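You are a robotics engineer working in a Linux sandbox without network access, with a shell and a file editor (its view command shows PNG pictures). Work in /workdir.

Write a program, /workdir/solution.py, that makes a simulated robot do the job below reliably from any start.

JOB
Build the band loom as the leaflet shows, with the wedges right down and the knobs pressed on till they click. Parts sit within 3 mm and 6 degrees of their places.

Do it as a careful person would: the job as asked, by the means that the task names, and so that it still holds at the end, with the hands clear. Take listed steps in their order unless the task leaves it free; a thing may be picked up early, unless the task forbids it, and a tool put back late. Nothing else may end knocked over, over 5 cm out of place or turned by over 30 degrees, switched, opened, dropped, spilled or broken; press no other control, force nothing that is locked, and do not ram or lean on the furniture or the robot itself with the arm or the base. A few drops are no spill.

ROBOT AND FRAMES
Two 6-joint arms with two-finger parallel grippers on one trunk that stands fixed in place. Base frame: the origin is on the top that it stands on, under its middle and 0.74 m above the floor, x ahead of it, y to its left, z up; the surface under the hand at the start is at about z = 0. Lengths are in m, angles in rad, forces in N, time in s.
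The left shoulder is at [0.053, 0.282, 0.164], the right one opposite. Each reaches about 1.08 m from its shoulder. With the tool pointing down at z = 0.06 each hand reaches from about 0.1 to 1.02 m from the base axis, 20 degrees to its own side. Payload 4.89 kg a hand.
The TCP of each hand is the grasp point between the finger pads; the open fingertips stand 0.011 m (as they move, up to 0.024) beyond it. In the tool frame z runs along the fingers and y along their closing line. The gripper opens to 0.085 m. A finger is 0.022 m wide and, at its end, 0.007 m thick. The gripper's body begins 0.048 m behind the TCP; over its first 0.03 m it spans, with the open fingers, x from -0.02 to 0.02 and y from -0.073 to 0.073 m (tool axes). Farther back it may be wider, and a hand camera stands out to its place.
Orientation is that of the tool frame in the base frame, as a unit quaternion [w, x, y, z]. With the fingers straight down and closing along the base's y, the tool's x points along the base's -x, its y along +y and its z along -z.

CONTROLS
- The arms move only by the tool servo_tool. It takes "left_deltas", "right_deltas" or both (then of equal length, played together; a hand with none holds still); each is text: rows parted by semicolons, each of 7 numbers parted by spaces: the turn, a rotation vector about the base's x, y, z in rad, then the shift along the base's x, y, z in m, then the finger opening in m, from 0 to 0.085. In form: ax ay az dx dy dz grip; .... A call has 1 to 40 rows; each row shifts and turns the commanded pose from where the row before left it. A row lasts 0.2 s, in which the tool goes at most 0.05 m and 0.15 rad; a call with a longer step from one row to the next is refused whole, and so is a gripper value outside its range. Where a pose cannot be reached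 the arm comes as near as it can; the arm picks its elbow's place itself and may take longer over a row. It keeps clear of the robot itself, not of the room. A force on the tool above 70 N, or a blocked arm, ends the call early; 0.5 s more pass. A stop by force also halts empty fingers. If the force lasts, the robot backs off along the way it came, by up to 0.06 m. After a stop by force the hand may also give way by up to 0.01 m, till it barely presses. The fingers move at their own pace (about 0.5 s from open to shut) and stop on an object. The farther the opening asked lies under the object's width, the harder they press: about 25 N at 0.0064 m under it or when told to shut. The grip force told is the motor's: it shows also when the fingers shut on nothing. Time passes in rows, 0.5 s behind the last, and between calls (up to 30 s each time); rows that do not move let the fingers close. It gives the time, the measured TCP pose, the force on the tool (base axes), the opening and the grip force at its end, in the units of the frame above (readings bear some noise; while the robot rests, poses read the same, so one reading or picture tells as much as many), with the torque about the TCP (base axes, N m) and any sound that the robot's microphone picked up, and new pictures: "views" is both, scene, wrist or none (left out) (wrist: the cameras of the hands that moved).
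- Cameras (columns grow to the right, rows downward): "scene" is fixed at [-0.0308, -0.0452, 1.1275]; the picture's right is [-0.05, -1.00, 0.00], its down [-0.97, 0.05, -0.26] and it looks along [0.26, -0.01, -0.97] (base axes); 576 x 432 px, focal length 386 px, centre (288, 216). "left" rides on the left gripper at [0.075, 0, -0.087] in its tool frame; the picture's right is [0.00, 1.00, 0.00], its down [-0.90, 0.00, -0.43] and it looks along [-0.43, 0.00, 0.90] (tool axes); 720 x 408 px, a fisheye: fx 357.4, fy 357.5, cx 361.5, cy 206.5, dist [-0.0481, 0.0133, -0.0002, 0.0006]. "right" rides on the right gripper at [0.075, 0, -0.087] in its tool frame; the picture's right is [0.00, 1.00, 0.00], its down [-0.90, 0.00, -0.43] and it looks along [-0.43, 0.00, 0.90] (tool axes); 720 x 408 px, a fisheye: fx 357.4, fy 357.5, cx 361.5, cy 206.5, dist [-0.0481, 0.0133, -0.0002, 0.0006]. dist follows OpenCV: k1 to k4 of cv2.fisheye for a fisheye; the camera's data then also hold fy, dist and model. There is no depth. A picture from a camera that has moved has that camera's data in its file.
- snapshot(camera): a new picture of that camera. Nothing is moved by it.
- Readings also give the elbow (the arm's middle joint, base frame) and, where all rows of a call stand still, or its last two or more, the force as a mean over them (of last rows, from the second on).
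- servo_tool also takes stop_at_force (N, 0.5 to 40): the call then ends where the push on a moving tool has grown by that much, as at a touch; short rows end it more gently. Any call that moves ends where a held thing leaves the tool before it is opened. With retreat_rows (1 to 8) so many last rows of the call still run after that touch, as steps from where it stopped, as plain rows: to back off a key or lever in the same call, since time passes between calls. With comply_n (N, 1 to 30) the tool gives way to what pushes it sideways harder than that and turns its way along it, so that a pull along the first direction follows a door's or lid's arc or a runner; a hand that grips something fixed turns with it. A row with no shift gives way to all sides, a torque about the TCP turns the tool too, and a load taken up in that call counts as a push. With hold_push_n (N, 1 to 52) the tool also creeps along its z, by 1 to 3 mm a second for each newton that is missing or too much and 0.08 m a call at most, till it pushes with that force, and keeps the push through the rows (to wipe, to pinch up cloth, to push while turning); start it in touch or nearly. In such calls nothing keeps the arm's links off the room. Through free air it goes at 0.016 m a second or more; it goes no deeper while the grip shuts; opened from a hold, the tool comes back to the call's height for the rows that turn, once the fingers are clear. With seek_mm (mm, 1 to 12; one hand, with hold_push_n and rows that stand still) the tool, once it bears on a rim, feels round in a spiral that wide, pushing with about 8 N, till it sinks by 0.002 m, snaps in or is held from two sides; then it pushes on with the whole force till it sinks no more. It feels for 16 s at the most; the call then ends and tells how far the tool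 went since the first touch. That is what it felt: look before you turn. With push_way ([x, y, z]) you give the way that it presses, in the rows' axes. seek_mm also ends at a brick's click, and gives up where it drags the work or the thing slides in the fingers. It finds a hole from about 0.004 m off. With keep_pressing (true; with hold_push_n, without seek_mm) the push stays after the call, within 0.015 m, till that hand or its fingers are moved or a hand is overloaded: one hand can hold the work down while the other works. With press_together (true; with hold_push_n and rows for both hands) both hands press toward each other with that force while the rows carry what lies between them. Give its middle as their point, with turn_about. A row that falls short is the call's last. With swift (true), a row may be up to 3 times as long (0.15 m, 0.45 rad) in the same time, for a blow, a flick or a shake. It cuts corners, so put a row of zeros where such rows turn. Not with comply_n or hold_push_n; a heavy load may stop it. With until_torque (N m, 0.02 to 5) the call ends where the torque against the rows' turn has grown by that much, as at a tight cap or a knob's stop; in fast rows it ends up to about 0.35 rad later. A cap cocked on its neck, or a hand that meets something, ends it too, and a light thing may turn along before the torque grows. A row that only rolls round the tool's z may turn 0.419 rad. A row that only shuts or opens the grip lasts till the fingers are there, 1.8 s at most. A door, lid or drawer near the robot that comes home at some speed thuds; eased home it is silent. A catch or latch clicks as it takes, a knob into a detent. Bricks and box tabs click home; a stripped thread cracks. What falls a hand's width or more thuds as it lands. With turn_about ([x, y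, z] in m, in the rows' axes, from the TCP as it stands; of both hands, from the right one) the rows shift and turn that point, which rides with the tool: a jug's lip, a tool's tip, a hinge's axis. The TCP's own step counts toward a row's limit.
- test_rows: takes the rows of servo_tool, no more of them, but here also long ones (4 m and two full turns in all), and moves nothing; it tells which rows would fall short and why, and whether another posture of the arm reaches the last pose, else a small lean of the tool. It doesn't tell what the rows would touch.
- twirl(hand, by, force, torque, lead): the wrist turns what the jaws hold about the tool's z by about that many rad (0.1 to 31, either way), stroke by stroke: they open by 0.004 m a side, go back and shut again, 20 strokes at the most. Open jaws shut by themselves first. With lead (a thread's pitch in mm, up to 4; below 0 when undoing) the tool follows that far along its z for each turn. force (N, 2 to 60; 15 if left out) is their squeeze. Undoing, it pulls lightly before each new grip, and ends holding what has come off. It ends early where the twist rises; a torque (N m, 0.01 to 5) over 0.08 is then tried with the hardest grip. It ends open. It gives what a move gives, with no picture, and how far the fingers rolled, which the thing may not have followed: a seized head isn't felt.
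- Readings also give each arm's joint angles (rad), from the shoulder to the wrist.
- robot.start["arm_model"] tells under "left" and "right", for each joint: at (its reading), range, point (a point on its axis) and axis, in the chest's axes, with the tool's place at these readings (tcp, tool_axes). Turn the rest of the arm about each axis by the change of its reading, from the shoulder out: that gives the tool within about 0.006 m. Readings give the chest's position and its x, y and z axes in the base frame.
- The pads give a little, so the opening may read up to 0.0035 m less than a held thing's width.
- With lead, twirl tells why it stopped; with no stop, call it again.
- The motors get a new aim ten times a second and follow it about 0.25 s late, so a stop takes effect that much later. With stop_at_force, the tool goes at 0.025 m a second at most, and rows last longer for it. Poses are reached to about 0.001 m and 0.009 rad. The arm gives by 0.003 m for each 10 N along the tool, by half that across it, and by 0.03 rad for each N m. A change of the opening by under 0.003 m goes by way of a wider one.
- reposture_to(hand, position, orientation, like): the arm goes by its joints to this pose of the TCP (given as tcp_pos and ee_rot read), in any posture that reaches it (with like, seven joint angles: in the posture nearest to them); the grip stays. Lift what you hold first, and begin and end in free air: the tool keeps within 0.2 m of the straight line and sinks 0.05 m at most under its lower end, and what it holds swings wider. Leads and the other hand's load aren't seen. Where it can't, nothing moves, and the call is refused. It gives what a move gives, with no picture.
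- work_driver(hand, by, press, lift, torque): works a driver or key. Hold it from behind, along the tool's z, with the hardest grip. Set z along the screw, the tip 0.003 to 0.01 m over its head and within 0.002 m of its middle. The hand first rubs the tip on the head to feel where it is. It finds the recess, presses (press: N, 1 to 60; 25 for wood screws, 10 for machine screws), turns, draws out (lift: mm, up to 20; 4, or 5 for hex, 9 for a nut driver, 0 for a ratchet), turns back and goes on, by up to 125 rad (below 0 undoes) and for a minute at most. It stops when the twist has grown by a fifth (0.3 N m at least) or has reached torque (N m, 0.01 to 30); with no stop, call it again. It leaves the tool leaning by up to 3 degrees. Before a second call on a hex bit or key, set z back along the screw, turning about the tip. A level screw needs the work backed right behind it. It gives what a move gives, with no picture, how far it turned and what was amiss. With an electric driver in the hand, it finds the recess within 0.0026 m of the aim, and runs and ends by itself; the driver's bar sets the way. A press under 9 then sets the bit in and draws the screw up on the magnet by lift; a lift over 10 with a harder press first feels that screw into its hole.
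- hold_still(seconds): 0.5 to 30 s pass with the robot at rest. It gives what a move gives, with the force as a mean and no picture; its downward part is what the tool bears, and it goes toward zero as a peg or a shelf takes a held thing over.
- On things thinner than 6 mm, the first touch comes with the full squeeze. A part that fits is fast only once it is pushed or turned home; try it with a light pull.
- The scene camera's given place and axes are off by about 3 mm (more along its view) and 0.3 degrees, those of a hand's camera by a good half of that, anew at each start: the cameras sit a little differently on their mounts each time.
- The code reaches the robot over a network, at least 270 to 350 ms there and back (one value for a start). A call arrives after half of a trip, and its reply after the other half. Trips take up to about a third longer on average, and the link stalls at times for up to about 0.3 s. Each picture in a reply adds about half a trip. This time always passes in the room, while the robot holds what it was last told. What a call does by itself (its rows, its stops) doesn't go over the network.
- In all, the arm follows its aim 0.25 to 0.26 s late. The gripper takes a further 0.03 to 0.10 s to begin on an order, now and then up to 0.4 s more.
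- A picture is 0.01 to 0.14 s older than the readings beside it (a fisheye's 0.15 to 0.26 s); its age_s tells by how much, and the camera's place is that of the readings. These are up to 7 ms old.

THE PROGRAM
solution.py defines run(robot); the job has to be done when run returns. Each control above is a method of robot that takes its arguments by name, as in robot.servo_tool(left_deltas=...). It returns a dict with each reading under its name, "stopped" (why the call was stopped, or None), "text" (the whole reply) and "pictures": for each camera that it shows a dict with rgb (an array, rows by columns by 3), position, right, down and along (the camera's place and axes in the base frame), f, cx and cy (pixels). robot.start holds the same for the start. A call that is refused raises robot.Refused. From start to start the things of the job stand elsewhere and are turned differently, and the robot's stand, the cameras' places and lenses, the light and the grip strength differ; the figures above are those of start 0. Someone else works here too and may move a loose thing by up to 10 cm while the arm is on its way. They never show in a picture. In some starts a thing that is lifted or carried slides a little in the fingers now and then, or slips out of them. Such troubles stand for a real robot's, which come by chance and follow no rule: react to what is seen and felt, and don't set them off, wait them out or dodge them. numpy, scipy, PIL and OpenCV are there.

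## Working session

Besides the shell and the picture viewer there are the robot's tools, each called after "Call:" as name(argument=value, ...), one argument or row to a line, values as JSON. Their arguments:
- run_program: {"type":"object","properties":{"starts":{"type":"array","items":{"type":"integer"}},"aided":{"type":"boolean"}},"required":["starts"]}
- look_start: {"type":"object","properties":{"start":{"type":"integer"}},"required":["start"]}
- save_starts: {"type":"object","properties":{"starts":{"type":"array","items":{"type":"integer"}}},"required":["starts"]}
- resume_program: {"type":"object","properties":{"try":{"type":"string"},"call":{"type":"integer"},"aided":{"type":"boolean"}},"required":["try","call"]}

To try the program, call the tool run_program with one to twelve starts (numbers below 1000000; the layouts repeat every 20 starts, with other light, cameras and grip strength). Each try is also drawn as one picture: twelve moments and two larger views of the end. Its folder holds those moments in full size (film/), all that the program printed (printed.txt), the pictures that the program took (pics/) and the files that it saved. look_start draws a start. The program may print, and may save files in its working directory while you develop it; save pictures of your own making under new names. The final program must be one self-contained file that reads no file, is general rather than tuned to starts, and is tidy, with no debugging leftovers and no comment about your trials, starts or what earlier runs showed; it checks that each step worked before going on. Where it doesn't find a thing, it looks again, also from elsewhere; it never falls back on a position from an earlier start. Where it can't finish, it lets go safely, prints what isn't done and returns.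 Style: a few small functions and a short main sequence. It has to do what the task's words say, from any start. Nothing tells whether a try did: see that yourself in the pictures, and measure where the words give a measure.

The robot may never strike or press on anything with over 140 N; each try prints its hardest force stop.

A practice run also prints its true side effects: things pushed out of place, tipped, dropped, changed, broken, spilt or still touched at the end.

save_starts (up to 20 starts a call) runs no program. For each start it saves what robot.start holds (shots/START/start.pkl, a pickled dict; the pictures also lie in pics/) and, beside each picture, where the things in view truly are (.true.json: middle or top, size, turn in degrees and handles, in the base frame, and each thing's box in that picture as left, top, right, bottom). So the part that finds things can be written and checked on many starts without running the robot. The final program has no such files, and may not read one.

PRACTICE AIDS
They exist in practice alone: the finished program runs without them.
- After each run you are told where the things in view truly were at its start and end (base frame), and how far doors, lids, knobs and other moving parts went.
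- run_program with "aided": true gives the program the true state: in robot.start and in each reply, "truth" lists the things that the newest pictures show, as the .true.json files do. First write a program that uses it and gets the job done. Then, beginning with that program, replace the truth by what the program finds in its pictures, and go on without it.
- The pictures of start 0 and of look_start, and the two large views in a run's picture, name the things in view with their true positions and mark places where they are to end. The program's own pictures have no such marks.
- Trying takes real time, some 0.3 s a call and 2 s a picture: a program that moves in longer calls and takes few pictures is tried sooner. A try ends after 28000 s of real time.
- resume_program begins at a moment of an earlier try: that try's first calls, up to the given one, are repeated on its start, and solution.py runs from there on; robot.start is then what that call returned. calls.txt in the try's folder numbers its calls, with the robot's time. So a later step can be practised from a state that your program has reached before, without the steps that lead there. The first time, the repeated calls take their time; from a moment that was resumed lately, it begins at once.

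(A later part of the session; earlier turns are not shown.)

```bash
cd /workdir; cat src/a_*.py src/b_*.py src/c_*.py
```

```text
"""Builds the band loom of the leaflet: sides, wedges, beams, knobs, heddle, shuttle.

The hand cameras find every part by fitting a model of it to their pictures. Each part is then
picked, carried low, looked at again in the hand, set in with a force stop and checked.
Lengths are in m (models in mm), angles in rad unless said otherwise; poses are 4 x 4 matrices.
"""
import itertools
from collections import namedtuple
from functools import cached_property, lru_cache, reduce

import cv2
import numpy as np
from scipy.ndimage import maximum_filter1d
from scipy.spatial.transform import Rotation

MM = 0.001
DEG = np.pi / 180
RANDOM = np.random.default_rng(0)
inv = np.linalg.inv
norm = np.linalg.norm


class Trouble(Exception):
    """A step didn't work."""


# ---------------------------------------------------------------- geometry

def poses(numbers):
    """Poses from rows of x, y, z, yaw, pitch, roll."""
    numbers = np.asarray(numbers, float)
    rows = numbers.reshape(-1, 6)
    T = np.tile(np.eye(4), (len(rows), 1, 1))
    T[:, :3, :3] = Rotation.from_euler('ZYX', rows[:, 3:]).as_matrix()
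    T[:, :3, 3] = rows[:, :3]
    return T.reshape(numbers.shape[:-1] + (4, 4))


def pose(x=0, y=0, z=0, yaw=0, pitch=0, roll=0):
    return poses([x, y, z, yaw, pitch, roll])


UP, DOWN = np.array([0, 0, 1.0]), pose(pitch=np.pi)
HALF_TURNS = np.array([pose(), pose(yaw=np.pi)])


def apply(T, points):
    return points @ np.swapaxes(T[..., :3, :3], -1, -2) + T[..., None, :3, 3]


def moved(T, twist):
    """T turned about its own origin by twist[:3] and shifted by twist[3:], in base axes."""
    result = T.copy()
    result[:3, :3] = Rotation.from_rotvec(twist[:3]).as_matrix() @ T[:3, :3]
    result[:3, 3] += twist[3:]
    return result


def twist_between(A, B):
    return np.r_[Rotation.from_matrix(B[:3, :3] @ A[:3, :3].T).as_rotvec(), B[:3, 3] - A[:3, 3]]


def raised(T, height):
    return pose(z=height) @ T


def heading(T):
    return np.arctan2(T[1, 0], T[0, 0])


def wrapped(angle):
    return (angle + np.pi) % (2 * np.pi) - np.pi


def unit(vectors):
    return vectors / np.maximum(norm(vectors, axis=-1, keepdims=True), 1e-12)


def lattice(low, high, step):
    counts = np.ceil(np.subtract(high, low) / step - 1e-6).astype(int) + 1
    axes = [np.linspace(*numbers) for numbers in zip(low, high, counts)]
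    return np.stack(np.meshgrid(*axes, indexing='ij'), -1).reshape(-1, len(axes))


def inside(points, boxes, margin=0.0):
    """For each point, whether it lies in one of the boxes (low and high corners)."""
    points = points[..., None, :]
    return ((points > boxes[:, 0] - margin) & (points < boxes[:, 1] + margin)).all(-1).any(-1)


def crossed(points, eye, slabs):
    """For each point, whether one of the solids (lows and highs along each axis) hides it from the eye."""
    rays = (eye - points)[:, None] + 1e-12
    a, b = (slabs[:, 0] - points[:, None]) / rays, (slabs[:, 1] - points[:, None]) / rays
    enter, leave = np.minimum(a, b).max(-1), np.maximum(a, b).min(-1)
    return ((enter < leave) & (leave > 0) & (enter < 1)).any(-1)


def climb(score, starts, spread, rounds=8, tries=24):
    """Improves each start by random steps that shrink; gives the results, best first."""
    best = np.array(starts, float)
    for shrink in 0.68 ** np.arange(rounds):
        steps = RANDOM.normal(size=(len(best), tries, best.shape[1])) * spread * shrink
        steps[:, 0] = 0
        trial = best[:, None] + steps
        scores = score(trial.reshape(-1, best.shape[1])).reshape(len(best), tries)
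        best = trial[np.arange(len(best)), scores.argmax(1)]
    return best[np.argsort(-scores.max(1))]


# ---------------------------------------------------------------- models of the parts

WOOD, BROWN, RED, BLUE, TEAL, PALE, TABLE = range(7)
OCTAGON = np.array([[1, 0, 0], [0, 1, 0], [0, 0, 1], [0, 0.707, 0.707], [0, 0.707, -0.707]]).T


def block(x0, x1, y0, y1, z0, z1, colour=WOOD, mirror='xy'):
    """A box (mm) together with its mirror images."""
    xs = {(x0, x1), (-x1, -x0)} if 'x' in mirror else {(x0, x1)}
    ys = {(y0, y1), (-y1, -y0)} if 'y' in mirror else {(y0, y1)}
    return [(np.array([x, y, (z0, z1)]).T * MM, colour, False) for x in sorted(xs) for y in sorted(ys)]


def rod(x0, x1, radius, colour=WOOD, z=0):
    """A cylinder (mm) along x."""
    return [(np.array([[x0, -radius, z - radius], [x1, radius, z + radius]]) * MM, colour, True)]


def slabs_of(box, is_round=False):
    """A box's, or the cylinder's in it, extent along the axes of OCTAGON."""
    half = (box[1] - box[0]) / 2
    reach = np.r_[half[0], [0.94 * half[1]] * 4] if is_round else half @ np.abs(OCTAGON)
    return box.mean(0) @ OCTAGON + np.outer([-1, 1], reach)


def box_edges(box, solid):
    """Rows of point, direction, outward normal and radius along those edges that are true corners."""
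    for along, a, b in itertools.product(range(3), (0, 1), (0, 1)):
        u, v, tangent = np.eye(3)[[(along + 1) % 3, (along + 2) % 3, along]]
        length = (box[1] - box[0]) @ tangent
        count = int(np.ceil(length / (4 * MM))) if length > 2 * MM else 0
        start = box[0] * tangent + box[a] * u + box[b] * v
        points = start + np.outer((np.arange(count) + 0.5) / max(count, 1) * length, tangent)
        around = np.array([u + v, u - v, -u + v, -u - v])
        filled = inside(points[:, None] + 0.1 * MM * around, solid)
        for point, quadrants in zip(points, filled):
            if quadrants.sum() % 2:
                yield [*point, *tangent, *unit(-(quadrants @ around)), 0]


def rod_edges(box):
    """The same for a cylinder: its rims, and its outlines as points on the axis with a radius."""
    radius, z = box[1, 1], box[:, 2].mean()
    for x in np.arange(box[0, 0] + 2 * MM, box[1, 0], 4 * MM):
        yield from ([x, 0, z, 1, 0, 0, 0, 0, 0, side * radius] for side in (-1, 1))
    for end, turn in itertools.product((0, 1), np.arange(0, 2 * np.pi, 2 * MM / radius)):
        c, s = np.cos(turn), np.sin(turn)
        yield [box[end, 0], radius * c, z + radius * s, 0, -s, c, 2 * end - 1, c, s, 0]


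class Shape:
    """A part's model: edges to fit, boxes that hide things, and points in and around it."""

    def __init__(self, *pieces, taper=None, footed=False, edges=None):
        self.pieces = pieces = sum(pieces, [])
        self.boxes = np.array([box for box, _, _ in pieces])
        self.slabs = np.array([slabs_of(box, is_round) for box, _, is_round in pieces])
        edges = edges or [rod_edges(box) if is_round else box_edges(box, self.boxes) for box, _, is_round in pieces]
        self.edges = np.unique(np.round([row for rows in edges for row in rows], 6), axis=0)
        if footed:
            self.edges = self.edges[self.edges[:, 2] > 0]  # shadow blurs the edges on the table
        if taper:
            self.edges[:, 0] *= np.interp(self.edges[:, 2] / MM, *taper)
        self.low, self.high = self.boxes[:, 0].min(0), self.boxes[:, 1].max(0)
        self.middle = (self.low + self.high) / 2
        self.outline = lattice(self.low, self.high, 16 * MM)
        self.outline = self.outline[np.isclose(self.outline[:, 2, None], [self.low[2], self.high[2]]).any(1)]
        self.colour, self.core = pieces[0][1], {}
        for box, colour, is_round in pieces:
            half = (box[1] - box[0]) / 2
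            inset = np.minimum(half, 2 * MM + is_round * half * [0, 0.2, 0.2])
            points = lattice(box[0] + inset, box[1] - inset, 4 * MM)
            self.core[colour] = np.vstack([self.core.get(colour, np.empty((0, 3))), points])
        self.core = {colour: RANDOM.permutation(points)[:90] for colour, points in self.core.items()
                     if colour is not None}
        around = RANDOM.uniform(self.low - 12 * MM, self.high + 12 * MM, (4000, 3))
        self.halo = around[inside(around, self.boxes, 12 * MM) & ~inside(around, self.boxes, 5 * MM)][:160]


def joined(parts):
    """One shape made of parts (shape and pose) that stand square to each other."""
    pieces, edges = [], []
    for shape, T in parts:
        pieces += [(np.sort(apply(T, box), 0), colour, is_round) for box, colour, is_round in shape.pieces]
        points, tangents, outward, radii = np.hsplit(shape.edges, [3, 6, 9])
        edges.append(np.c_[apply(T, points), tangents @ T[:3, :3].T, outward @ T[:3, :3].T, radii])
    return Shape(pieces, edges=edges)


BASE = Shape(block(-65, 65, -70, 70, 19, 32, BROWN), block(-52, 52, -62, 62, 0, 19, BROWN),
             block(65, 78, 19, 49, 19, 32, BROWN), block(89, 98, 19, 49, 19, 32, BROWN),
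             block(78, 89, 19, 27, 19, 32, BROWN), block(78, 89, 41, 49, 19, 32, BROWN),
             block(98, 101, 22, 46, 21, 30, BROWN), block(-55, 55, -66, -48, 32, 32.4, RED, 'x'), footed=True)
SIDE = Shape(block(-112, 112, -16, 16, 0, 8), block(-112, 112, -7, 7, 8, 17),
             block(-18, 18, -7, 7, 17, 33.5), block(50, 112, -7, 7, 17, 33.5),
             block(-112, 112, -7, 7, 33.5, 40), block(4.5, 58.5, -7, 7, 40, 66),
             block(58.5, 65.5, -7, 7, 40, 48), block(65.5, 85.25, -7, 7, 40, 66),
             block(85.25, 98.75, -7, 7, 40, 46), block(98.75, 112, -7, 7, 40, 66), footed=True)
WEDGE = Shape(block(-6, 6, -4, 4, 0, 22, RED), block(-9, 9, -4, 4, 22, 78, RED),
              taper=([21.9, 22, 78], [1, 0.97, 1.22]))
BEAM = Shape(rod(-51.5, 51.5, 11.2, PALE), rod(-64, -51.5, 11), rod(51.5, 64, 11), rod(-85.5, -64, 6),
             rod(64, 85.5, 6), rod(85.5, 101, 5, None))
KNOB = Shape(rod(-8, 8, 19, BLUE), rod(-8, 8, 6, BLUE))
HEDDLE = Shape(block(51.5, 63.5, -7, 7, 0, 84), block(-51.5, 51.5, -6, 6, 70, 84),
               block(-51.5, 51.5, -5, 5, 0, 12.5), block(63.5, 86, -4, 4, 0, 30),
               block(-51.5, 51.5, -1, 1, 12.5, 70, None))
SHUTTLE = Shape(rod(-59.5, 59.5, 5.9, TEAL, 5.9), rod(-59.5, 59.5, 5.9, TEAL, 21.3),
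                block(-59.5, 59.5, -5.8, 5.8, 6, 21, TEAL), block(59.5, 85, -2.6, 2.6, 2.5, 25, BROWN))
RACK = Shape(block(-95, 95, -52.5, -22.5, 0, 28, WOOD, 'x'), block(65.5, 79.5, -22.5, 52.5, 0, 28, WOOD, 'x'),
             footed=True)
CRADLE = Shape(block(65.5, 79.5, -70, 70, 0, 25), block(-65.5, 65.5, 21, 33, 0, 7), footed=True)
RACK_PARTS = ([(WEDGE, pose(x * MM, -37.5 * MM, 6 * MM)) for x in (-75, -25, 25, 75)]
              + [(RACK, pose()), (HEDDLE, pose(0, 32.5 * MM, 8 * MM))])
FULL_RACK = joined(RACK_PARTS)
NAMES = {BASE: 'base', SIDE: 'side', WEDGE: 'wedge', BEAM: 'beam', KNOB: 'knob', HEDDLE: 'heddle',
         SHUTTLE: 'shuttle', RACK: 'wedge rack', CRADLE: 'beam cradle'}

# Ways to lie, as z, pitch and roll: those in which a part may be put on the table, and further ones.
UPRIGHT = (0, 0, 0)
STANDS = {SIDE: [UPRIGHT], WEDGE: [(4 * MM, 0, np.pi / 2)], BEAM: [(11 * MM, 0, 0)],
          KNOB: [(8 * MM, np.pi / 2, 0), (19 * MM, 0, 0)], HEDDLE: [UPRIGHT], SHUTTLE: [UPRIGHT]}
RESTS = {SIDE: [(16 * MM, 0, 98 * DEG)], WEDGE: [(6 * MM, 0, 0)], BEAM: [(20.5 * MM, 0, 0)],
         HEDDLE: [(8 * MM, 0, 0), (7 * MM, 0, np.pi / 2)], SHUTTLE: [(9.5 * MM, 0, 0), (6 * MM, 0, np.pi / 2)]}


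def finger_tip(opening):
    """How far the fingertips stand beyond the TCP."""
    return np.interp(opening, [0.02, 0.04, 0.06, 0.085], [0.0242, 0.0225, 0.0189, 0.0111])


def hand_boxes(opening):
    """The gripper in the tool frame: fingers, links and body."""
    half, tip = opening / 2 / MM, finger_tip(opening) / MM
    pieces = (block(-11, 11, half, half + 7, tip - 38, tip) + block(-11, 11, half, half + 13, tip - 40, tip - 7)
              + block(-15, 15, half, half + 32, tip - 60, tip - 42) + block(-20, 20, -70, 70, -88, tip - 62))
    return np.array([box for box, _, _ in pieces])


@lru_cache
def hand_hull(opening):
    """Points on the whole hand with its camera."""
    rear = block(60, 99, -25, 25, -118, -86, mirror='') + block(-55, 40, -20, 20, -124, -86, mirror='')
    boxes = [box for box, _, _ in rear + block(-38, 38, -38, 38, -170, -100)]
    return np.vstack([lattice(*box, 13 * MM if box[1, 2] > -0.02 else 25 * MM) for box in hand_boxes(opening)]
                     + [lattice(*box, 40 * MM) for box in boxes])


# ---------------------------------------------------------------- pictures

# Hue, its spread (degrees) and the least strength of WOOD, BROWN, RED, BLUE, TEAL and PALE.
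HUES = [(-60, 17, 0.09), (-38, 12, 0.08), (-8, 17, 0.3), (142, 20, 0.13), (182, 18, 0.3), (-80, 17, 0.05)]


def sample(image, pixels):
    """The image at any array of (column, row) places; zero outside it."""
    flat = pixels.reshape(-1, 2).astype(np.float32)
    padded = np.pad(flat, ((0, -len(flat) % 1000 + 1000), (0, 0))).reshape(-1, 1000, 2)
    values = cv2.remap(image, padded, None, cv2.INTER_LINEAR)
    return values.reshape(padded.size // 2, -1)[:len(flat)].reshape(pixels.shape[:-1] + image.shape[2:])


def ramp(value, middle, half_width=None):
    return np.clip(0.5 + (value - middle) / (2 * half_width if half_width else middle), 0, 1)


def camera_pose(picture):
    T = np.eye(4)
    T[:3] = np.column_stack([picture[key] for key in ('right', 'down', 'along', 'position')])
    return T


class View:
    """A hand camera's picture, with where the camera and the fingers were."""

    def __init__(self, picture, tool, opening, correction):
        self.picture, self.tool, self.opening = picture, tool, opening
        self.fingers = np.array([slabs_of(box + np.array([[-1], [1]]) * MM) for box in hand_boxes(opening)])
        self.camera = camera_pose(picture) @ correction
        self.image = cv2.GaussianBlur(np.log(picture['rgb'].astype(np.float32) + 25), (0, 0), 0.6)

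    def project(self, points):
        lens = self.picture
        camera = self.camera.astype(points.dtype)
        x, y, z = np.moveaxis((points - camera[:3, 3]) @ camera[:3, :3], -1, 0)
        radius = np.hypot(x, y) + 1e-9
        angle = np.arctan2(radius, z)
        scale = angle * np.polyval(np.r_[lens['dist'][::-1], 1].astype(points.dtype), angle ** 2) / radius
        return np.stack([lens['cx'] + lens['f'] * x * scale, lens['cy'] + lens['fy'] * y * scale], -1)

    def frames(self, pixels, border=3):
        """Whether the pixels lie in the picture and in the lens's circle."""
        size = np.array(self.image.shape[1::-1])
        within = ((pixels > border) & (pixels < size - 1 - border)).all(-1)
        return within & (norm(pixels - size / 2, axis=-1) < size[0] / 2 - border)

    def sees(self, points, things):
        """Whether the points are in view and hidden neither by the fingers nor by the things."""
        clear = self.frames(self.project(points))
        near = [(T, shape.slabs) for shape, T in things if norm(T[:2, 3] - points[0, :2]) < 0.3]
        for T, slabs in [(self.tool, self.fingers)] + near:
            local = apply(inv(T), np.vstack([points[clear], self.camera[:3, 3]])) @ OCTAGON
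            clear[clear] = ~crossed(local[:-1], local[-1], slabs)
        return clear

    @cached_property
    def open_pixels(self):
        """1 where the picture shows something other than the fingers."""
        grid = np.dstack(np.meshgrid(*map(np.arange, self.image.shape[1::-1])))
        mask = self.frames(grid).astype(np.float32)
        for box in hand_boxes(self.opening):
            outline = self.project(apply(self.tool, lattice(box[0] - 2 * MM, box[1] + 2 * MM, 10 * MM)))
            cv2.fillConvexPoly(mask, cv2.convexHull(outline.astype(np.int32)), 0)
        return mask

    def shows(self, pixels):
        return sample(self.open_pixels, pixels) > 0.99

    @cached_property
    def colours(self):
        """How much each pixel looks like each colour, with the table's grey as the white balance."""
        light = np.log(cv2.GaussianBlur(self.picture['rgb'].astype(np.float32), (0, 0), 0.8) + 10)
        tone = light - light[..., 1:2] * np.float32([1, 0, 1])
        pixels = self.project(lattice((0.12, -0.6, 0), (0.46, 0.6, 0), 5 * MM))
        table = sample(tone, pixels[self.shows(pixels)])
        grey = np.float32([0, 0, 0])
        for tolerance in (0.15, 0.1, 0.05):
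            grey = np.median(np.vstack([grey, table[norm((table - grey)[:, ::2], axis=1) < tolerance]]), 0)
        red, bright, blue = np.moveaxis(tone - grey, -1, 0)
        hue, strength = np.arctan2(blue, red) / DEG, np.hypot(red, blue)
        layers = [np.exp(-(((hue - middle + 180) % 360 - 180) / spread) ** 4) * ramp(strength, least)
                  for middle, spread, least in HUES]
        neutral = 1 - ramp(strength, 0.08)
        layers[PALE] = np.maximum(layers[PALE] * ramp(bright, 0, 0.2), neutral * ramp(bright, 0.2, 0.08))
        return np.float32(layers + [neutral * ramp(bright, -1, 0.1)])
```

```bash
cd /workdir; cat src/d_*.py src/e_*.py src/f_*.py
```

```text
# ---------------------------------------------------------------- fitting a model's edges to pictures

STEP = 0.5  # pixels between the samples across an edge
Fit = namedtuple('Fit', 'pose quality count')


def visible_edges(shape, T, view, others):
    """Points on the shape's edges that the view can see, and the edges' directions."""
    points = apply(T, shape.edges[:, :3])
    tangents, outward = shape.edges[:, 3:6] @ T[:3, :3].T, shape.edges[:, 6:9] @ T[:3, :3].T
    rays = unit(points - view.camera[:3, 3])
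    points += shape.edges[:, 9:] * unit(np.cross(tangents, rays))
    seen = view.sees(points + 0.3 * MM * outward, [(shape, T)] + others)
    seen &= np.abs((rays * tangents).sum(1)) < 0.95
    return points[seen], tangents[seen]


def edge_profiles(shape, T, view, others, reach):
    """For each visible edge point: the pixels that it moves across its edge for a twist of the
    shape, and the picture's contrast along that line, up to reach pixels to either side."""
    points, tangents = visible_edges(shape, T, view, others)
    pixels = view.project(points)
    slopes = (view.project(points[:, None] + 1e-5 * np.eye(3)) - pixels[:, None]) / 1e-5
    along = unit(np.einsum('nk,nkp->np', tangents, slopes))
    across = along[:, ::-1] * [1, -1]
    gain = np.einsum('nkp,np->nk', slopes, across)
    offsets = np.arange(-reach - STEP, reach + 1.5 * STEP, STEP)
    line = pixels[:, None] + offsets[:, None] * across[:, None]
    values = sum(sample(view.image, line + k * along[:, None]) for k in (-1.5, 0, 1.5)) / 3
    contrast = norm(values[:, 2:] - values[:, :-2], axis=-1) * view.frames(line[:, 1:-1], 1)
    return np.hstack([np.cross(points - T[:3, 3], gain), gain]), contrast


def all_profiles(shape, T, views, others, reach):
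    found = [edge_profiles(shape, T, view, others, reach) for view in views]
    return np.vstack([rows for rows, _ in found]), np.vstack([contrast for _, contrast in found])


def nearest_edges(contrast, width):
    """The offset (pixels) and weight of the best edge near the middle of each profile."""
    before, here, after = contrast[:, :-2], contrast[:, 1:-1], contrast[:, 2:]
    offsets = (np.arange(here.shape[1]) - (here.shape[1] - 1) / 2) * STEP
    offsets = offsets + STEP * np.clip((after - before) / np.maximum(4 * here - 2 * before - 2 * after, 1e-6), -1, 1)
    weights = ((here >= before) & (here > after)) * here ** 2 / (here ** 2 + 0.05 ** 2)
    best = np.arange(len(here)), (weights * np.exp(-0.5 * (offsets / width) ** 2)).argmax(1)
    return offsets[best], weights[best]


def solve(rows, offsets, weights, prior, width):
    """Robust least squares: the step that moves the edge points by their offsets and stays near the prior."""
    step = np.zeros(rows.shape[1])
    for _ in range(4):
        weighted = rows.T * weights / (1 + ((offsets - rows @ step) / width) ** 2) ** 2
        step = np.linalg.solve(weighted @ rows + np.eye(len(step)), weighted @ offsets + prior)
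    return step


def rough_fit(shape, T, views, others, freedom):
    """Searches the whole range of the freedom for the place where most edges match."""
    reach = 24
    rows, contrast = all_profiles(shape, T, views, others, reach)
    if len(rows) < 10:
        return np.zeros(freedom.shape[1])
    pick = RANDOM.permutation(len(rows))[:400]
    rows, contrast = rows[pick] @ freedom, contrast[pick]
    strength = contrast / (contrast + 0.08)
    strength = cv2.GaussianBlur(strength, (0, 1), 2.5) - cv2.GaussianBlur(strength, (0, 1), 12)

    def score(steps):
        index = np.clip(np.rint((steps @ rows.T + reach) / STEP).astype(int), 0, strength.shape[1] - 1)
        return strength[np.arange(len(rows)), index].mean(1) - 0.002 * (steps ** 2).sum(1)

    starts = RANDOM.normal(size=(600, freedom.shape[1])) * np.linspace(0, 1.3, 600)[:, None]
    return climb(score, starts[np.argsort(-score(starts))[:10]], 0.4, rounds=7, tries=16)[0]


def quality_of(matched, directions):
    """The share of matched edge points, with most weight on the level direction in which it is least."""
    share = matched.sum() / (len(matched) + 10)
    turns = np.arange(0, np.pi, np.pi / 12)
    weights = (directions @ [np.cos(turns), np.sin(turns)]) ** 4
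    return (share + 2 * ((matched @ weights + 5 * share) / (weights.sum(0) + 5)).min()) / 3


def fit(shape, T, views, others, freedom):
    """The pose near T that matches the views. The columns of freedom are the twists by which it may be off."""
    step = rough_fit(shape, T, views, others, freedom)
    for width in (2.5, 1.5, 1.0):
        rows, contrast = all_profiles(shape, moved(T, freedom @ step), views, others, 5)
        offsets, weights = nearest_edges(contrast, width)
        change = solve(rows @ freedom, offsets, weights / 4, -step, width)
        step = step + change
    matched = weights * np.exp(-0.5 * ((offsets - rows @ freedom @ change) / 0.7) ** 2)
    return Fit(moved(T, freedom @ step), quality_of(matched, unit(rows[:, 3:5])), len(matched))


def freedom_of(turns, shifts, axes=np.eye(4), lever=np.zeros(3)):
    """Twists of the given sizes (degrees, mm) about and along the axes, for a shape at the lever from the pivot."""
    twists = np.kron(np.eye(2), axes[:3, :3])
    twists[3:, :3] = np.cross(axes[:3, :3].T, lever).T
    return twists * np.r_[np.multiply(turns, DEG), np.multiply(shifts, MM)]


# ---------------------------------------------------------------- finding things anywhere on the table

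LOW, HIGH = np.array([0.0, -0.92, -0.005]), np.array([0.64, 0.68, 0.095])  # the space that is searched
GOOD_FIT, FAIR_FIT = 0.38, 0.3
FLAT = (0, 0, 3), (5, 5, 0)  # degrees and mm by which a thing may be off where it was seen or put
LOOSENESS = {WEDGE: ((2, 2, 8), (3, 3, 0))}


class Volume:
    """For each point over the table, how well all the views agree on each colour there."""

    def __init__(self, views, voxel=5 * MM):
        self.views, self.voxel, self.size = views, voxel, np.rint((HIGH - LOW) / voxel).astype(int) + 1
        self.points = (np.indices(self.size).reshape(3, -1).T * voxel + LOW).astype(np.float32)
        total, count = np.zeros((TABLE, len(self.points)), np.float32), np.zeros(len(self.points), np.float32)
        for view in views:
            pixels = view.project(self.points)
            seen = np.flatnonzero(view.shows(pixels))
            total[:, seen] += [sample(np.log(layer + 0.1), pixels[seen]) for layer in view.colours[:TABLE]]
            count[seen] += 1
        inner = ((self.points > LOW + voxel / 2) & (self.points < HIGH - voxel / 2)).all(1)
        self.values = (np.exp(total / np.maximum(count, 1)) - 0.1) * np.minimum(count / 2, 1) * inner

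    def nearest(self, T):
        return sorted(self.views, key=lambda view: norm(view.camera[:2, 3] - T[:2, 3]))[:4]

    def mean_at(self, colour, T, points):
        scaled = ((T[:, :3] - np.c_[np.zeros((3, 3)), LOW - self.voxel / 2]) / self.voxel).astype(np.float32)
        index = (scaled.reshape(-1, 4) @ np.c_[points, np.ones(len(points))].T.astype(np.float32)).astype(np.int32)
        x, y, z = (np.clip(index[axis::3], 0, self.size[axis] - 1) for axis in range(3))
        return self.values[colour].take((x * self.size[1] + y) * self.size[2] + z).mean(1)

    def erase(self, shape, T):
        """Takes out what a known thing accounts for."""
        corners = apply(T, lattice(shape.low - 5 * MM, shape.high + 5 * MM, 1))
        near = np.flatnonzero(inside(self.points, np.array([[corners.min(0), corners.max(0)]], np.float32)))
        self.values[:, near[inside(apply(inv(T), self.points[near]), shape.boxes, 4 * MM)]] = 0

    def match(self, shape, T, every=1):
        """For each pose, how well the colours fill the shape and keep out of the space around it."""
        core = [self.mean_at(colour, T, points[::every]) for colour, points in shape.core.items()]
        return (core[0] + np.mean(core, 0)) / 2 - 0.8 * self.mean_at(shape.colour, T, shape.halo[::every])

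    def proposals(self, shape, rest, count, tries=12000):
        """Likely poses of the shape: lying as the rest (z, pitch, roll) says or, with none, in any way."""
        numbers = np.c_[np.zeros((tries, 3)), Rotation.random(tries, RANDOM).as_euler('ZYX')]
        free = np.array([1, 1, 0, 1, 0, 0] if rest else [1] * 6)
        if rest:
            numbers[:, free == 0] = rest
        anchors = apply(poses(numbers), RANDOM.choice(shape.core[shape.colour], tries)[:, None])[:, 0]
        weights = self.values[shape.colour].astype(float) ** 4 + 1e-12
        if rest:
            weights *= np.abs(self.points[:, 2] - min(np.percentile(anchors[:, 2], 80), 0.08)) < self.voxel
        cells = self.points[RANDOM.choice(len(weights), tries, p=weights / weights.sum())]
        numbers[:, :3] += (cells - anchors) * free[:3]
        starts = distinct(numbers[np.argsort(-self.match(shape, poses(numbers), 3))], shape, 20 * MM, 30)
        spread = np.array([8 * MM, 8 * MM, 6 * MM, 0.15, 0.2, 0.3]) * free
        best = climb(lambda rows: self.match(shape, poses(rows)), starts, spread, 8, 16 if rest else 40)
        return poses(distinct(best, shape, 10 * MM, count))


def distinct(numbers, shape, apart, count):
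    """The first rows of poses that put the shape in different places."""
    marks = apply(poses(numbers[:2000]), np.array([shape.low, shape.high]))
    kept, left = [], np.ones(len(marks), bool)
    while left.any() and len(kept) < count:
        kept.append(left.argmax())
        left &= norm(marks - marks[kept[-1]], axis=-1).max(1) > apart
    return numbers[kept]


def best_fit(shape, candidates, volume, others, freedom):
    """Fits each candidate to the nearest views; gives the one that matches best in edges and colour."""
    fits = [fit(shape, T, volume.nearest(T), others, freedom) for T in candidates]
    match = volume.match(shape, np.array([found.pose for found in fits]))
    best = np.argmax(match + [2 * found.quality for found in fits])
    return fits[best]._replace(quality=fits[best].quality * ramp(match[best], 0.15, 0.1))


def likeliest(shape, rests, count, volume):
    """The poses, lying as one of the rests, that match the colours best."""
    candidates = np.concatenate([volume.proposals(shape, rest, count) for rest in rests])
    match = volume.match(shape, candidates)
    order = np.argsort(-match)[:count]
    candidates = candidates[order[match[order] >= match.max() - 0.2]]
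    if shape is BEAM:  # only its edges tell which end has the stub
        return np.concatenate(candidates[:, None] @ HALF_TURNS)
    return candidates


def search(shape, volume, others, hints=()):
    """The best fit of the shape: at one of the hints or at rest anywhere, else lying in any way."""
    candidates = [*hints, *likeliest(shape, STANDS.get(shape, [UPRIGHT]) + RESTS.get(shape, []), 5, volume)]
    found = best_fit(shape, candidates, volume, others, freedom_of(*LOOSENESS.get(shape, FLAT)))
    if found.quality < GOOD_FIT + 0.1 and shape in STANDS:
        tumbled = best_fit(shape, likeliest(shape, [None], 8, volume), volume, others, freedom_of([5] * 3, [3] * 3))
        if tumbled.quality > found.quality + 0.05:
            return tumbled
    return found


def calibrate(T, views):
    """Corrects where each hand's camera sits, from views (by hand) of the base at about T.
    Gives the base's pose and the corrections."""
    base_freedom, camera_freedom = freedom_of(*FLAT), freedom_of([0.2] * 3, [2] * 3)
    system = []
    for index, seen in enumerate(views.values()):
        for view in seen:
            alone = fit(BASE, T, [view], [], freedom_of([0.5, 0.5, 1], [4, 4, 3]))
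            if alone.quality < FAIR_FIT:
                continue
            rows, contrast = edge_profiles(BASE, alone.pose, view, [], 3)
            offsets, weights = nearest_edges(contrast, 1.0)
            turn, arm = view.camera[:3, :3], T[:3, 3] - view.camera[:3, 3]
            carried = np.block([[turn, np.zeros((3, 3))], [np.cross(turn.T, arm).T, turn]])
            columns = np.zeros((len(rows), 18))
            columns[:, :6] = rows @ base_freedom
            columns[:, 6 + 6 * index:12 + 6 * index] = -rows @ carried @ camera_freedom
            system.append(np.c_[columns, offsets + rows @ twist_between(T, alone.pose), weights / 4])
    if len(system) < 4:
        raise Trouble('the base was not seen well enough to set the cameras')
    system = np.vstack(system)
    step = np.zeros(18)
    for width in (20, 3, 1):
        step += solve(system[:, :18], system[:, 18] - system[:, :18] @ step, system[:, 19], -step, width)
    corrections = [moved(np.eye(4), camera_freedom @ step[6 + 6 * index:12 + 6 * index]) for index in range(2)]
    return moved(T, base_freedom @ step[:6]), dict(zip(views, corrections))



# ---------------------------------------------------------------- where a hand can go

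HANDS = {'left': 1, 'right': -1}
HOVER = 0.05  # how far over a grasp the hand comes and leaves
CELL, CORNER, CELLS = 2 * MM, np.array([-0.2, -1.1]), (550, 1000)  # the grid of height maps
FLOOR = np.dstack([*np.indices(CELLS) * CELL + CORNER[:, None, None], np.zeros(CELLS)]).astype(np.float32)
MARGINS, HEADROOM = np.array([[0, 4, 8, 16], [-5, 4, 8, 16]]) * MM
HAND_BALLS = np.array([[0, 0, -160], [60, 0, -100], [0, 40, -60], [0, -40, -60], [0, 20, 0], [0, -20, 0]]) * MM
BALL = np.array([[0, 0, -50], [40, 0, -30], [-40, 0, -30], [0, 40, -30], [0, -40, -30]]) * MM


def parked(hand):
    """Where a hand waits; its arm then stands out to the side little more than its foot does."""
    return pose(0.42, 0.34 * HANDS[hand], 0.35) @ DOWN


def links_of(hand, tools):
    """For tool poses: points along the arm (3 foot, 5 upper arm, 5 forearm, 2 wrist, 6 hand), the yaw that
    the tool has within the wrist's range, and the joints' slack (below 0 out of reach, from 1 on at ease)."""
    wrist = tools[:, :3, 3] - 0.242 * tools[:, :3, 2]
    foot = np.array([0.06, 0.42 * HANDS[hand], 0.164]) + 0 * wrist
    x, y, _ = (wrist - foot).T
    turn = np.arctan2(y, x) + HANDS[hand] * np.arcsin(0.134 / np.maximum(np.hypot(x, y), 0.134))
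    ahead = np.c_[np.cos(turn), np.sin(turn), 0 * turn]
    inward = HANDS[hand] * np.cross(ahead, UP)
    axis = unit(np.cross(tools[:, :3, 2], np.cross(UP, ahead)))
    hinge = wrist - 0.1 * axis - 0.134 * inward
    span = norm(hinge - foot, axis=1)
    rise = np.arctan2((hinge - foot) @ UP, ((hinge - foot) * ahead).sum(1))
    rise += np.arccos(np.clip((0.425 ** 2 + span ** 2 - 0.392 ** 2) / (2 * 0.425 * span), -1, 1))
    elbow = foot + 0.425 * (np.cos(rise)[:, None] * ahead + np.sin(rise)[:, None] * UP)
    roll = np.arccos(np.clip(-(tools[:, :3, 0] * axis).sum(1), -1, 1))
    slack = np.min([np.hypot(x, y) - 0.16, span - 0.18, 0.79 - span, (2.95 - roll) / 5], 0) / 0.08
    points = [*np.linspace(foot - 0.14 * UP, foot, 3), *np.linspace(foot, elbow, 5) + 0.138 * inward,
              *np.linspace(elbow, hinge, 5), wrist - 0.1 * axis, wrist, *apply(tools, HAND_BALLS).swapaxes(0, 1)]
    return np.stack(points, 1), turn + wrapped(np.arctan2(-tools[:, 1, 0], -tools[:, 0, 0]) - turn), slack


def gap(points, others):
    """The least distance between two sets of points, for each row of them."""
    squares = (points ** 2).sum(-1)[..., None] - 2 * points @ others.swapaxes(-1, -2)
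    return np.sqrt(np.abs(squares + (others ** 2).sum(-1)[..., None, :]).min((-1, -2)))


def ease(hand, tools, terrain):
    """The slack of the joints and of the arm's distance to itself, the parked arm, the pole, wall and terrain."""
    points, _, slack = links_of(hand, tools)
    other, = set(HANDS) - {hand}
    distances = [gap(points[:, 14:], points[:, :7]) - 0.125,
                 gap(points[:, 6:], links_of(other, parked(other)[None])[0]) - 0.14,
                 norm(points[..., :2], axis=-1).min(1) - 0.08,
                 2 * (points[:, 3:, 1].min(1) - terrain.wall - 0.065),
                 -terrain.lifts(points[:, 11:15, None] + BALL)[..., -1].max(1)]
    return np.minimum(slack, np.min(distances, 0) / 0.05)


def cells_of(points):
    return np.clip(((points[..., :2] - CORNER) / CELL).astype(np.int32), 0, np.int32(CELLS) - 1)


def heights_of(solids):
    heights = np.zeros(CELLS, np.float32)
    corners = [apply(T, lattice(*box, 1)) for shape, T in solids for box in shape.boxes]
    for points in sorted(corners, key=lambda points: points[:, 2].max()):
        cv2.fillConvexPoly(heights, cv2.convexHull(cells_of(points)[:, ::-1].copy()), points[:, 2].max())
    return heights


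def grown(heights, margin):
    size = 2 * round(margin / CELL) + 1
    return cv2.dilate(heights, cv2.getStructuringElement(cv2.MORPH_ELLIPSE, (size, size)))


def bare_table(views):
    """For each cell, whether any view shows the bare table there."""
    pixels = [view.project(FLOOR) for view in views]
    return np.any([sample(view.colours[TABLE], at) * view.shows(at) > 0.4 for view, at in zip(views, pixels)], 0)


def light_steps(views, axis):
    """For each cell, how much lighter the floor looks just beyond it along the axis than just before it."""
    total, count = np.zeros((2, *CELLS), np.float32)
    for view in views:
        pixels = view.project(FLOOR)
        shown, light = view.shows(pixels), sample(view.image[..., 2].copy(), pixels)
        both = np.roll(shown, -3, axis) & np.roll(shown, 3, axis)
        total += np.clip(np.roll(light, -3, axis) - np.roll(light, 3, axis), -0.15, 0.15) * both
        count += both
    return total / np.maximum(count, min(len(views), 2))


def find_wall(views):
    """The y of the wall on the right, a step of light all along the table; with none, as far as the views tell."""
    x, y = FLOOR[:, 0, 0], FLOOR[0, :, 1]
    steps = np.abs(light_steps(views, 1)[(x > 0.2) & (x < 0.62)].mean(0)) * (y < -0.49)
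    return y[steps.argmax()] + 0.01 if steps.max() > 0.06 else -0.8


def leaflet_heights(views, wall):
    """A height map of the two leaflets, which slope up from the longest steps from table to paper."""
    rise = light_steps(views, 0) * (FLOOR[..., 1] > wall) * (FLOOR[..., 1] < 0.89)
    edge = lattice((0, -0.21, 0), (0, 0.21, 0), 10 * MM)
    starts = lattice((0.42, -0.5, 0, -0.3, 0, 0), (0.6, 0.8, 0, 0.3, 0, 0), [5 * MM, 0.05, 1, 0.025, 1, 1])
    heights = np.zeros(CELLS, np.float32)

    def score(numbers):
        return rise[tuple(np.moveaxis(cells_of(apply(poses(numbers), edge)), -1, 0))].mean(1)

    for _ in range(2):
        best = pose(*climb(score, starts[np.argsort(-score(starts))[:5]], np.array([3 * MM, 0.03, 0, 0.015, 0, 0]))[0])
        behind, aside, _ = np.moveaxis(apply(inv(best), FLOOR), -1, 0)
        heights[:] = np.maximum(heights, np.minimum((behind + 5 * MM) * 1.45, 0.27) * (np.abs(aside) < 0.25))
        starts = starts[np.abs(starts[:, 1] - best[1, 3]) > 0.4]
    return heights


class Terrain:
    """Height maps of the ground and the solids on it, grown by each of the margins, and the wall's y."""

    def __init__(self, ground, solids, wall=-np.inf):
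        self.wall = wall
        heights = np.maximum(ground, heights_of(solids))
        layers = np.dstack([grown(heights, margin) for margin in MARGINS]).reshape(-1, len(MARGINS))
        self.layers = np.maximum(layers + (layers > 0) * HEADROOM, 0).astype(np.float32)

    def lifts(self, points):
        """For each set of points, how far it must rise to clear the terrain by each margin."""
        cells = cells_of(points)
        return (self.layers.take(cells[..., 0] * CELLS[1] + cells[..., 1], 0) - points[..., 2:]).max(-2)


def strain(hand, tools, opening, terrain):
    """What it costs to have the hand at each pose: lean, reach and nearness to things; inf where it can't."""
    costs = np.full(len(tools), np.inf)
    lean, tilt = np.arccos(np.clip(-tools[:, 2, 2], -1, 1)), np.abs(tools[:, 2, 1])
    some = np.flatnonzero((lean < 62 * DEG) & (tilt < 0.6))
    slack = np.minimum(ease(hand, tools[some], terrain), ease(hand, raised(tools[some], HOVER), terrain))
    some, slack = some[slack > 0], slack[slack > 0]
    near = terrain.lifts(apply(tools[some], hand_hull(opening))) > 0
    across = np.maximum(-HANDS[hand] * tools[some, 1, 3], 0)
    total = 2 * lean[some] + 5 * tilt[some] + 2 * np.maximum(1 - slack, 0) + 3 * across + near @ [0, 3, 1, 0.5]
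    costs[some] = np.where(near[:, 0], np.inf, total)
    return costs


def route(hand, start, goal, hull, terrain, keep_low):
    """Tool poses from the start to the goal: up, along a bent line just over the terrain, and down.
    With keep_low it goes round things rather than over them."""
    ends = np.array([start, goal])
    first, last = np.c_[ends[:, :3, 3], links_of(hand, ends)[1],
                        Rotation.from_matrix((ends @ DOWN)[:, :3, :3]).as_euler('ZYX')[:, 1:]]

    def paths(bends, count, window=3):
        share = np.linspace(0, 1, count)[:, None]
        numbers = first + share * (last - first) + np.zeros((len(bends), 1, 1))
        numbers[..., :4] += np.sin(np.pi * share * [1, 2]) @ bends.reshape(-1, 2, 4)
        tools = poses(numbers) @ DOWN
        points = apply(tools, hull)
        lift = np.maximum(terrain.lifts(points)[..., -2 if keep_low else -1], 8 * MM - points[..., 2].min(-1))
        height = tools[..., 2, 3] + maximum_filter1d(np.maximum(lift, 0), window)
        tools[..., 2, 3] = np.minimum(np.maximum.accumulate(height, 1),
                                      np.maximum.accumulate(height[:, ::-1], 1)[:, ::-1])
        slack = np.minimum(ease(hand, tools.reshape(-1, 4, 4), terrain).reshape(height.shape),
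                           (norm(points[..., :2], axis=-1).min(-1) - 0.035) / 0.02)
        return tools, slack, norm(np.diff(numbers, axis=1) * [1, 1, 1, 0.1, 0, 0], axis=-1).sum(1)

    def score(bends):
        tools, slack, length = paths(bends, 24)
        return 20 * np.minimum(slack - 0.15, 0).mean(1) - length - (30 if keep_low else 1) * tools[..., 2, 3].mean(1)

    bend = np.zeros((1, 8))
    if keep_low or paths(bend, 40)[1].min() < 0:
        spread = np.array([0.05, 0.05, 0.01, 0.3, 0.02, 0.02, 0, 0.2])
        starts = RANDOM.normal(size=(120, 8)) * spread * np.linspace(0, 2, 120)[:, None]
        bend = climb(score, starts[np.argsort(-score(starts))[:3]], spread / 2, rounds=6, tries=16)[:1]
    stride = 3 if keep_low else 5
    tools, slack, _ = paths(bend, stride * int(paths(bend, 24)[2][0] / (stride * 0.007) + 1) + 1, 2 * stride + 1)
    if slack.min() < min(0, *slack[0, [0, -1]]) - 0.3:
        raise Trouble(f'no way was found for the {hand} arm')
    return [*tools[0, ::stride], goal]
```

```bash
cd /workdir; cat src/g_*.py src/h_*.py 
```

```text
# ---------------------------------------------------------------- how the parts are held and where they belong

Grasp = namedtuple('Grasp', 'tool width opening')
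Plan = namedtuple('Plan', 'cost hand grasp source_turn target_turn')


def grasps(tips, width, opening, leans=(0, 20, -20), yaw=0):
    """Grasps in a part's frame, with the fingertips at tips (mm), leaning (degrees) about their closing line."""
    return [Grasp(pose(*np.multiply(tips, MM), yaw * DEG, lean * DEG) @ flip @ DOWN @ pose(z=-finger_tip(width * MM)),
                  width * MM, opening * MM) for lean in leans for flip in HALF_TURNS]


GRASPS = {
    BASE: [grasp for x in (-88, 88) for y in (-34, 34) for grasp in grasps((x, y, 16), 30, 46, [0])],
    SIDE: grasps((0, 0, 40), 14, 36),
    WEDGE: (grasps((0, 0, 61), 8, 28, [0]) + grasps((0, 0, 66), 8, 28, (20, -20, 45, -45))
            + grasps((0, -4.5, 56), 20, 34, [45], 90)),
    BEAM: grasps((0, 0, -7), 22, 36, [0]) + grasps((0, 0, -5), 22, 36, (20, -20)),
    KNOB: grasps((3, 0, -5), 39, 51, [0]) + grasps((-1.3, 0, -7.8), 39, 51, [-45]) + grasps((5, 0, 0), 39, 53, [-90]),
    HEDDLE: grasps((0, 0, 67), 12, 32),
    SHUTTLE: grasps((0, 0, 14), 11, 22, (0, 20, -20, 40, -40))}
PINCHES = {y: grasps((84.5, y * 67.5, 44), 30, 58, [0], 90) for y in (-1, 1)}  # of a knob against its side
TURNS = {BASE: HALF_TURNS[:1], BEAM: HALF_TURNS[:1],  # the turns that leave a shape the same
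         KNOB: np.array([flip @ pose(roll=roll * DEG) for flip in HALF_TURNS for roll in range(0, 360, 20)])}


def turns_of(shape):
    return TURNS.get(shape, HALF_TURNS)


class Place:
    """Where a part belongs in the base's frame (mm, degrees), how far out and up from there it begins to go
    in (entry) and is looked at before (hover), and after what lead a part that slides on has caught."""

    def __init__(self, shape, x, y, z, yaw, entry, hover, lead=0):
        self.shape, self.home, self.lead = shape, pose(x * MM, y * MM, z * MM, yaw * DEG), lead * MM
        self.entry, self.hover = (pose(np.sign(x) * out * MM, 0, up * MM) @ self.home for out, up in (entry, hover))
        self.way = unit(self.home[:3, 3] - self.entry[:3, 3])
        self.overshoot = (1 if shape is KNOB else 3) * MM


STEPS = [[Place(SIDE, x, 0, 0, 90, (42, 0), (56, 8), 14) for x in (-72, 72)],
         [Place(WEDGE, x, y, 10, 90, (0, 25), (6, 34)) for x in (-84, 84) for y in (-34, 34)],
         [Place(BEAM, 0, y, 52, 0, (0, 26), (0, 35)) for y in (-92, 92)],
         [Place(KNOB, 92.7, y, 52, 0, (20, 0), (30, 0), 9) for y in (-92, 92)],
         [Place(HEDDLE, 0, 0, 40, 0, (0, 31), (0, 39))],
         [Place(SHUTTLE, 0, -62, 45.5, 0, (0, 24), (0, 32))]]
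SITE = Shape(block(-144, 144, -114, 114, 0, 66))  # the room that the building takes


@lru_cache
def loom_with(places):
    """The shape of the base with parts in those places."""
    return joined([(BASE, pose())] + [(place.shape, place.home) for place in places])


def grasp_costs(choices, turns, places, terrain):
    """The strain by place, hand, grasp and turn."""
    turned = (places[:, None] @ turns).reshape(-1, 4, 4)
    costs = [[strain(hand, turned @ grasp.tool, grasp.opening, terrain) for grasp in choices] for hand in HANDS]
    return np.reshape(costs, (2, len(choices), len(places), len(turns))).transpose(2, 0, 1, 3)


def costs_at(shape, places, terrain):
    """The strain by place, hand and grasp, with the shape turned as suits best."""
    return grasp_costs(GRASPS[shape], turns_of(shape), places, terrain).min(-1)


@lru_cache
def meets_loom(place):
    """By grasp and turn, whether the hand at the place would meet the parts of the steps before."""
    base, earlier = pose(0.3), itertools.takewhile(lambda step: place not in step, STEPS)
    terrain = Terrain(0, [(BASE, base)] + [(other.shape, base @ other.home) for step in earlier for other in step])
    homes = base @ place.home @ turns_of(place.shape)
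    return np.array([terrain.lifts(apply(homes @ grasp.tool, hand_hull(grasp.opening)))[:, 0] > -2 * MM
                     for grasp in GRASPS[place.shape]])


def costs_into(place, bases, terrain):
    """The strain of setting a part in the place, by the base's pose, hand and grasp."""
    choices = GRASPS[place.shape], turns_of(place.shape)
    costs = np.maximum(*(grasp_costs(*choices, bases @ T, terrain) for T in (place.hover, place.home)))
    return np.where(meets_loom(place), np.inf, costs).min(-1)


def plan_move(shape, source, targets, terrain):
    """The best hand and grasp to take the shape from the source through the targets."""
    turns = turns_of(shape)
    costs = grasp_costs(GRASPS[shape], turns, np.array([source, *targets]), terrain)
    plans = []
    for (h, hand), (g, grasp) in itertools.product(enumerate(HANDS), enumerate(GRASPS[shape])):
        first, last = (links_of(hand, T @ turns @ grasp.tool)[1] for T in (source, targets[-1]))
        total = costs[0, h, g][:, None] + costs[1:, h, g].max(0) + 0.5 * np.abs(first[:, None] - last)
        a, b = np.unravel_index(total.argmin(), total.shape)
        plans.append(Plan(total[a, b], hand, grasp, turns[a], turns[b]))
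    return min(plans, key=lambda plan: plan.cost)


def overlaps(shape, T, other, places, margin=8 * MM):
    """For each of the other's places, whether the shape at T stands within the margin of it."""
    points = apply(inv(places) @ T, shape.outline)
    points[..., 2] = other.middle[2]
    return inside(points, np.array([[other.low, other.high]]), margin).any(-1)


def free_spot(shape, first, onward, near, terrain):
    """A spot on the table near a point, with grasps that also suit the costs (by hand and grasp) of the
    first pick and of the onward move."""
    numbers = RANDOM.uniform([0.1, -0.8, 0, -np.pi, 0, 0], [0.52, 0.6, 0, np.pi, 0, 0], (15000, 6))
    numbers[:, [2, 4, 5]] = RANDOM.choice(STANDS[shape], len(numbers))
    spots = poses(numbers)
    crowded = terrain.lifts(apply(spots, shape.outline) * [1, 1, 0]) > 0
    costs = 8 * norm(spots[:, :2, 3] - near[:2], axis=1) + crowded @ [100, 100, 5, 2]
    some = np.argsort(costs + RANDOM.uniform(0, 3, len(costs)))[:300]
    there = costs_at(shape, spots[some], terrain)
    costs = (costs[some] + (first + there).min((1, 2)) + np.minimum((there + onward).min((1, 2)), 20)
             + np.minimum(there, 10).mean((1, 2)))
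    if costs.min() > 100:
        raise Trouble(f'there is no way to move the {NAMES[shape]}')
    return spots[some[costs.argmin()]]


def drag_path(start, sites, count=8):
    """The base's poses on the straight way to each of the sites."""
    ends = np.array([[*T[:3, 3], heading(start) + wrapped(heading(T) - heading(start)), 0, 0] for T in [start, *sites]])
    return poses(np.linspace(ends[0], ends[1:], count, axis=1))


def room_costs(base, sites, loose, terrain):
    """For each site, what it costs to drag the base there and to clear the way and the room."""
    swept, shifts = drag_path(base, sites)[:, 1:], np.abs(sites - base)[:, :2]
    dragged = shifts.max((1, 2)) > 1e-6
    costs = 1.5 * dragged + 15 * norm(shifts[..., 3], axis=1) + 1.7 * norm(shifts[..., 0], axis=1)
    costs += (terrain.lifts(apply(sites, SITE.outline[::2]) * [1, 1, 0]) > 0) @ [100, 20, 2, 1]
    costs += 100 * (terrain.lifts(apply(swept, BASE.outline[::3]) * [1, 1, 0])[..., 1] > 0).any(1)
    for shape, T in loose:
        in_way = overlaps(shape, T, BASE, swept).any(1) & dragged
        costs += np.maximum(in_way * (4 if shape is SIDE else 2), overlaps(shape, T, SITE, sites))
    return costs


def work_costs(sites, sources, terrain):
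    """For each site, the strain of all the steps there."""
    costs = [grasp_costs(pinches, TURNS[BASE], sites, terrain).min((1, 2, 3)) for pinches in PINCHES.values()]
    for step in STEPS:
        shape = step[0].shape
        first = np.minimum(costs_at(shape, np.array([T for kind, T in sources if kind is shape]), terrain), 8).min(0)
        costs += [(costs_into(place, sites, terrain) + (shape is not KNOB) * first).min((1, 2)) for place in step]
    return 0.5 * np.minimum(costs, 100).sum(0)


def choose_site(base, loose, sources, terrain):
    """Where the base is best built on: near where it is, with room and reach for every step and few of
    the loose things in the way. The terrain holds neither them nor the base."""
    def score(numbers):
        return -room_costs(base, poses(numbers), loose, terrain) - work_costs(poses(numbers), sources, terrain)

    spread = np.array([0.06, 0.09, 0, 0.9, 0, 0])
    numbers = [*base[:3, 3], heading(base), 0, 0] + RANDOM.normal(size=(4000, 6)) * spread * (np.arange(4000) > 0)[:, None]
    costs = room_costs(base, poses(numbers), loose, terrain)
    numbers = numbers[np.union1d(np.argsort(costs + RANDOM.uniform(0, 20, len(costs)))[:160], 0)]
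    return pose(*climb(score, numbers[np.argsort(-score(numbers))[:4]], spread / 6, rounds=3, tries=10)[0])


# ---------------------------------------------------------------- moving an arm

STILL = [np.zeros(6)]


class Arm:
    """One arm with its readings, the pose that it was last sent to (aim), its camera and what it holds."""

    def __init__(self, robot, hand):
        self.robot, self.hand = robot, hand
        self.correction, self.opening = np.eye(4), 0.085
        self.held = self.grasp = self.offset = self.first_offset = self.source = None
        self.read(robot.start)
        self.aim, self.mount = self.tool, inv(self.tool) @ camera_pose(robot.start['pictures'][hand])

    def read(self, reply):
        self.tool = pose(*reply[self.hand + '_tcp_pos'])
        self.tool[:3, :3] = Rotation.from_quat(np.roll(reply[self.hand + '_ee_rot'], -1)).as_matrix()
        self.width = reply[self.hand + '_width']

    def is_at(self, goal, distance, angle):
        error = twist_between(self.tool, goal)
        return norm(error[3:]) < distance and norm(error[:3]) < angle

    def send(self, twists, **options):
        """Plays the rows, and checks that what was held is still in the hand."""
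        rows = '; '.join(' '.join(f'{number:.6f}' for number in [*twist, self.opening]) for twist in twists)
        reply = self.robot.servo_tool(**{self.hand + '_deltas': rows}, **options)
        self.read(reply)
        self.aim = reduce(moved, twists, self.aim)
        if reply['stopped'] or not self.is_at(self.aim, 4 * MM, 1.5 * DEG):
            self.aim = self.tool
        if self.held:
            self.held.pose = self.tool @ self.offset
            if self.width < self.grasp.width - 5 * MM:
                thing, self.held = self.held, None
                raise Trouble(f'the {NAMES[thing.shape]} slipped out of the hand')
        return reply

    def twists(self, path, step):
        """Rows along the path, of at most the step in length."""
        rows = []
        for a, b in zip([self.aim, *path], path):
            twist = twist_between(a, b)
            count = int(max(norm(twist[3:]) / step, norm(twist[:3]) / 0.14)) + 1
            rows += [twist / count] * count
        return rows

    def follow(self, path, step=0.04):
        rows = self.twists(path, step) + STILL * 2
        for first in range(0, len(rows), 38):
            stopped = self.send(rows[first:first + 38])['stopped']
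            if stopped:
                raise Trouble(f'the {self.hand} arm was stopped: {stopped}')
        if not self.is_at(path[-1], 8 * MM, 3 * DEG):
            raise Trouble(f'the {self.hand} arm fell short')

    def bring(self, T):
        """Brings the held thing to a pose close by."""
        self.follow([T @ inv(self.offset)], 0.01)

    def push(self, shift, step, force=6):
        """Shifts the tool till it meets the force; gives the distance that was left."""
        goal = pose(*shift) @ self.aim
        self.send(self.twists([goal], max(step, norm(shift) / 39)), stop_at_force=force)
        return (goal[:3, 3] - self.tool[:3, 3]) @ unit(shift)

    def hold(self, thing):
        """Notes how the gripped thing sits: the fingers have centred it, the rest is as the tool came."""
        x, _, z, _ = (inv(self.tool) @ thing.pose @ self.grasp.tool)[:, 3]
        self.held, self.source = thing, thing.pose
        self.offset = self.first_offset = pose(x, 0, z) @ inv(self.grasp.tool)

    def grip(self, opening):
        self.opening = opening
        return self.send(STILL)

    def release(self):
        """Lets go and rises clear."""
        opening, self.held, self.grasp = self.grasp.opening, None, None
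        self.grip(opening)
        self.follow([raised(self.tool, HOVER)], 0.02)

    def view(self):
        picture = self.robot.snapshot(camera=self.hand)['pictures'][self.hand]
        return View(picture, self.tool, self.width, self.correction)
```

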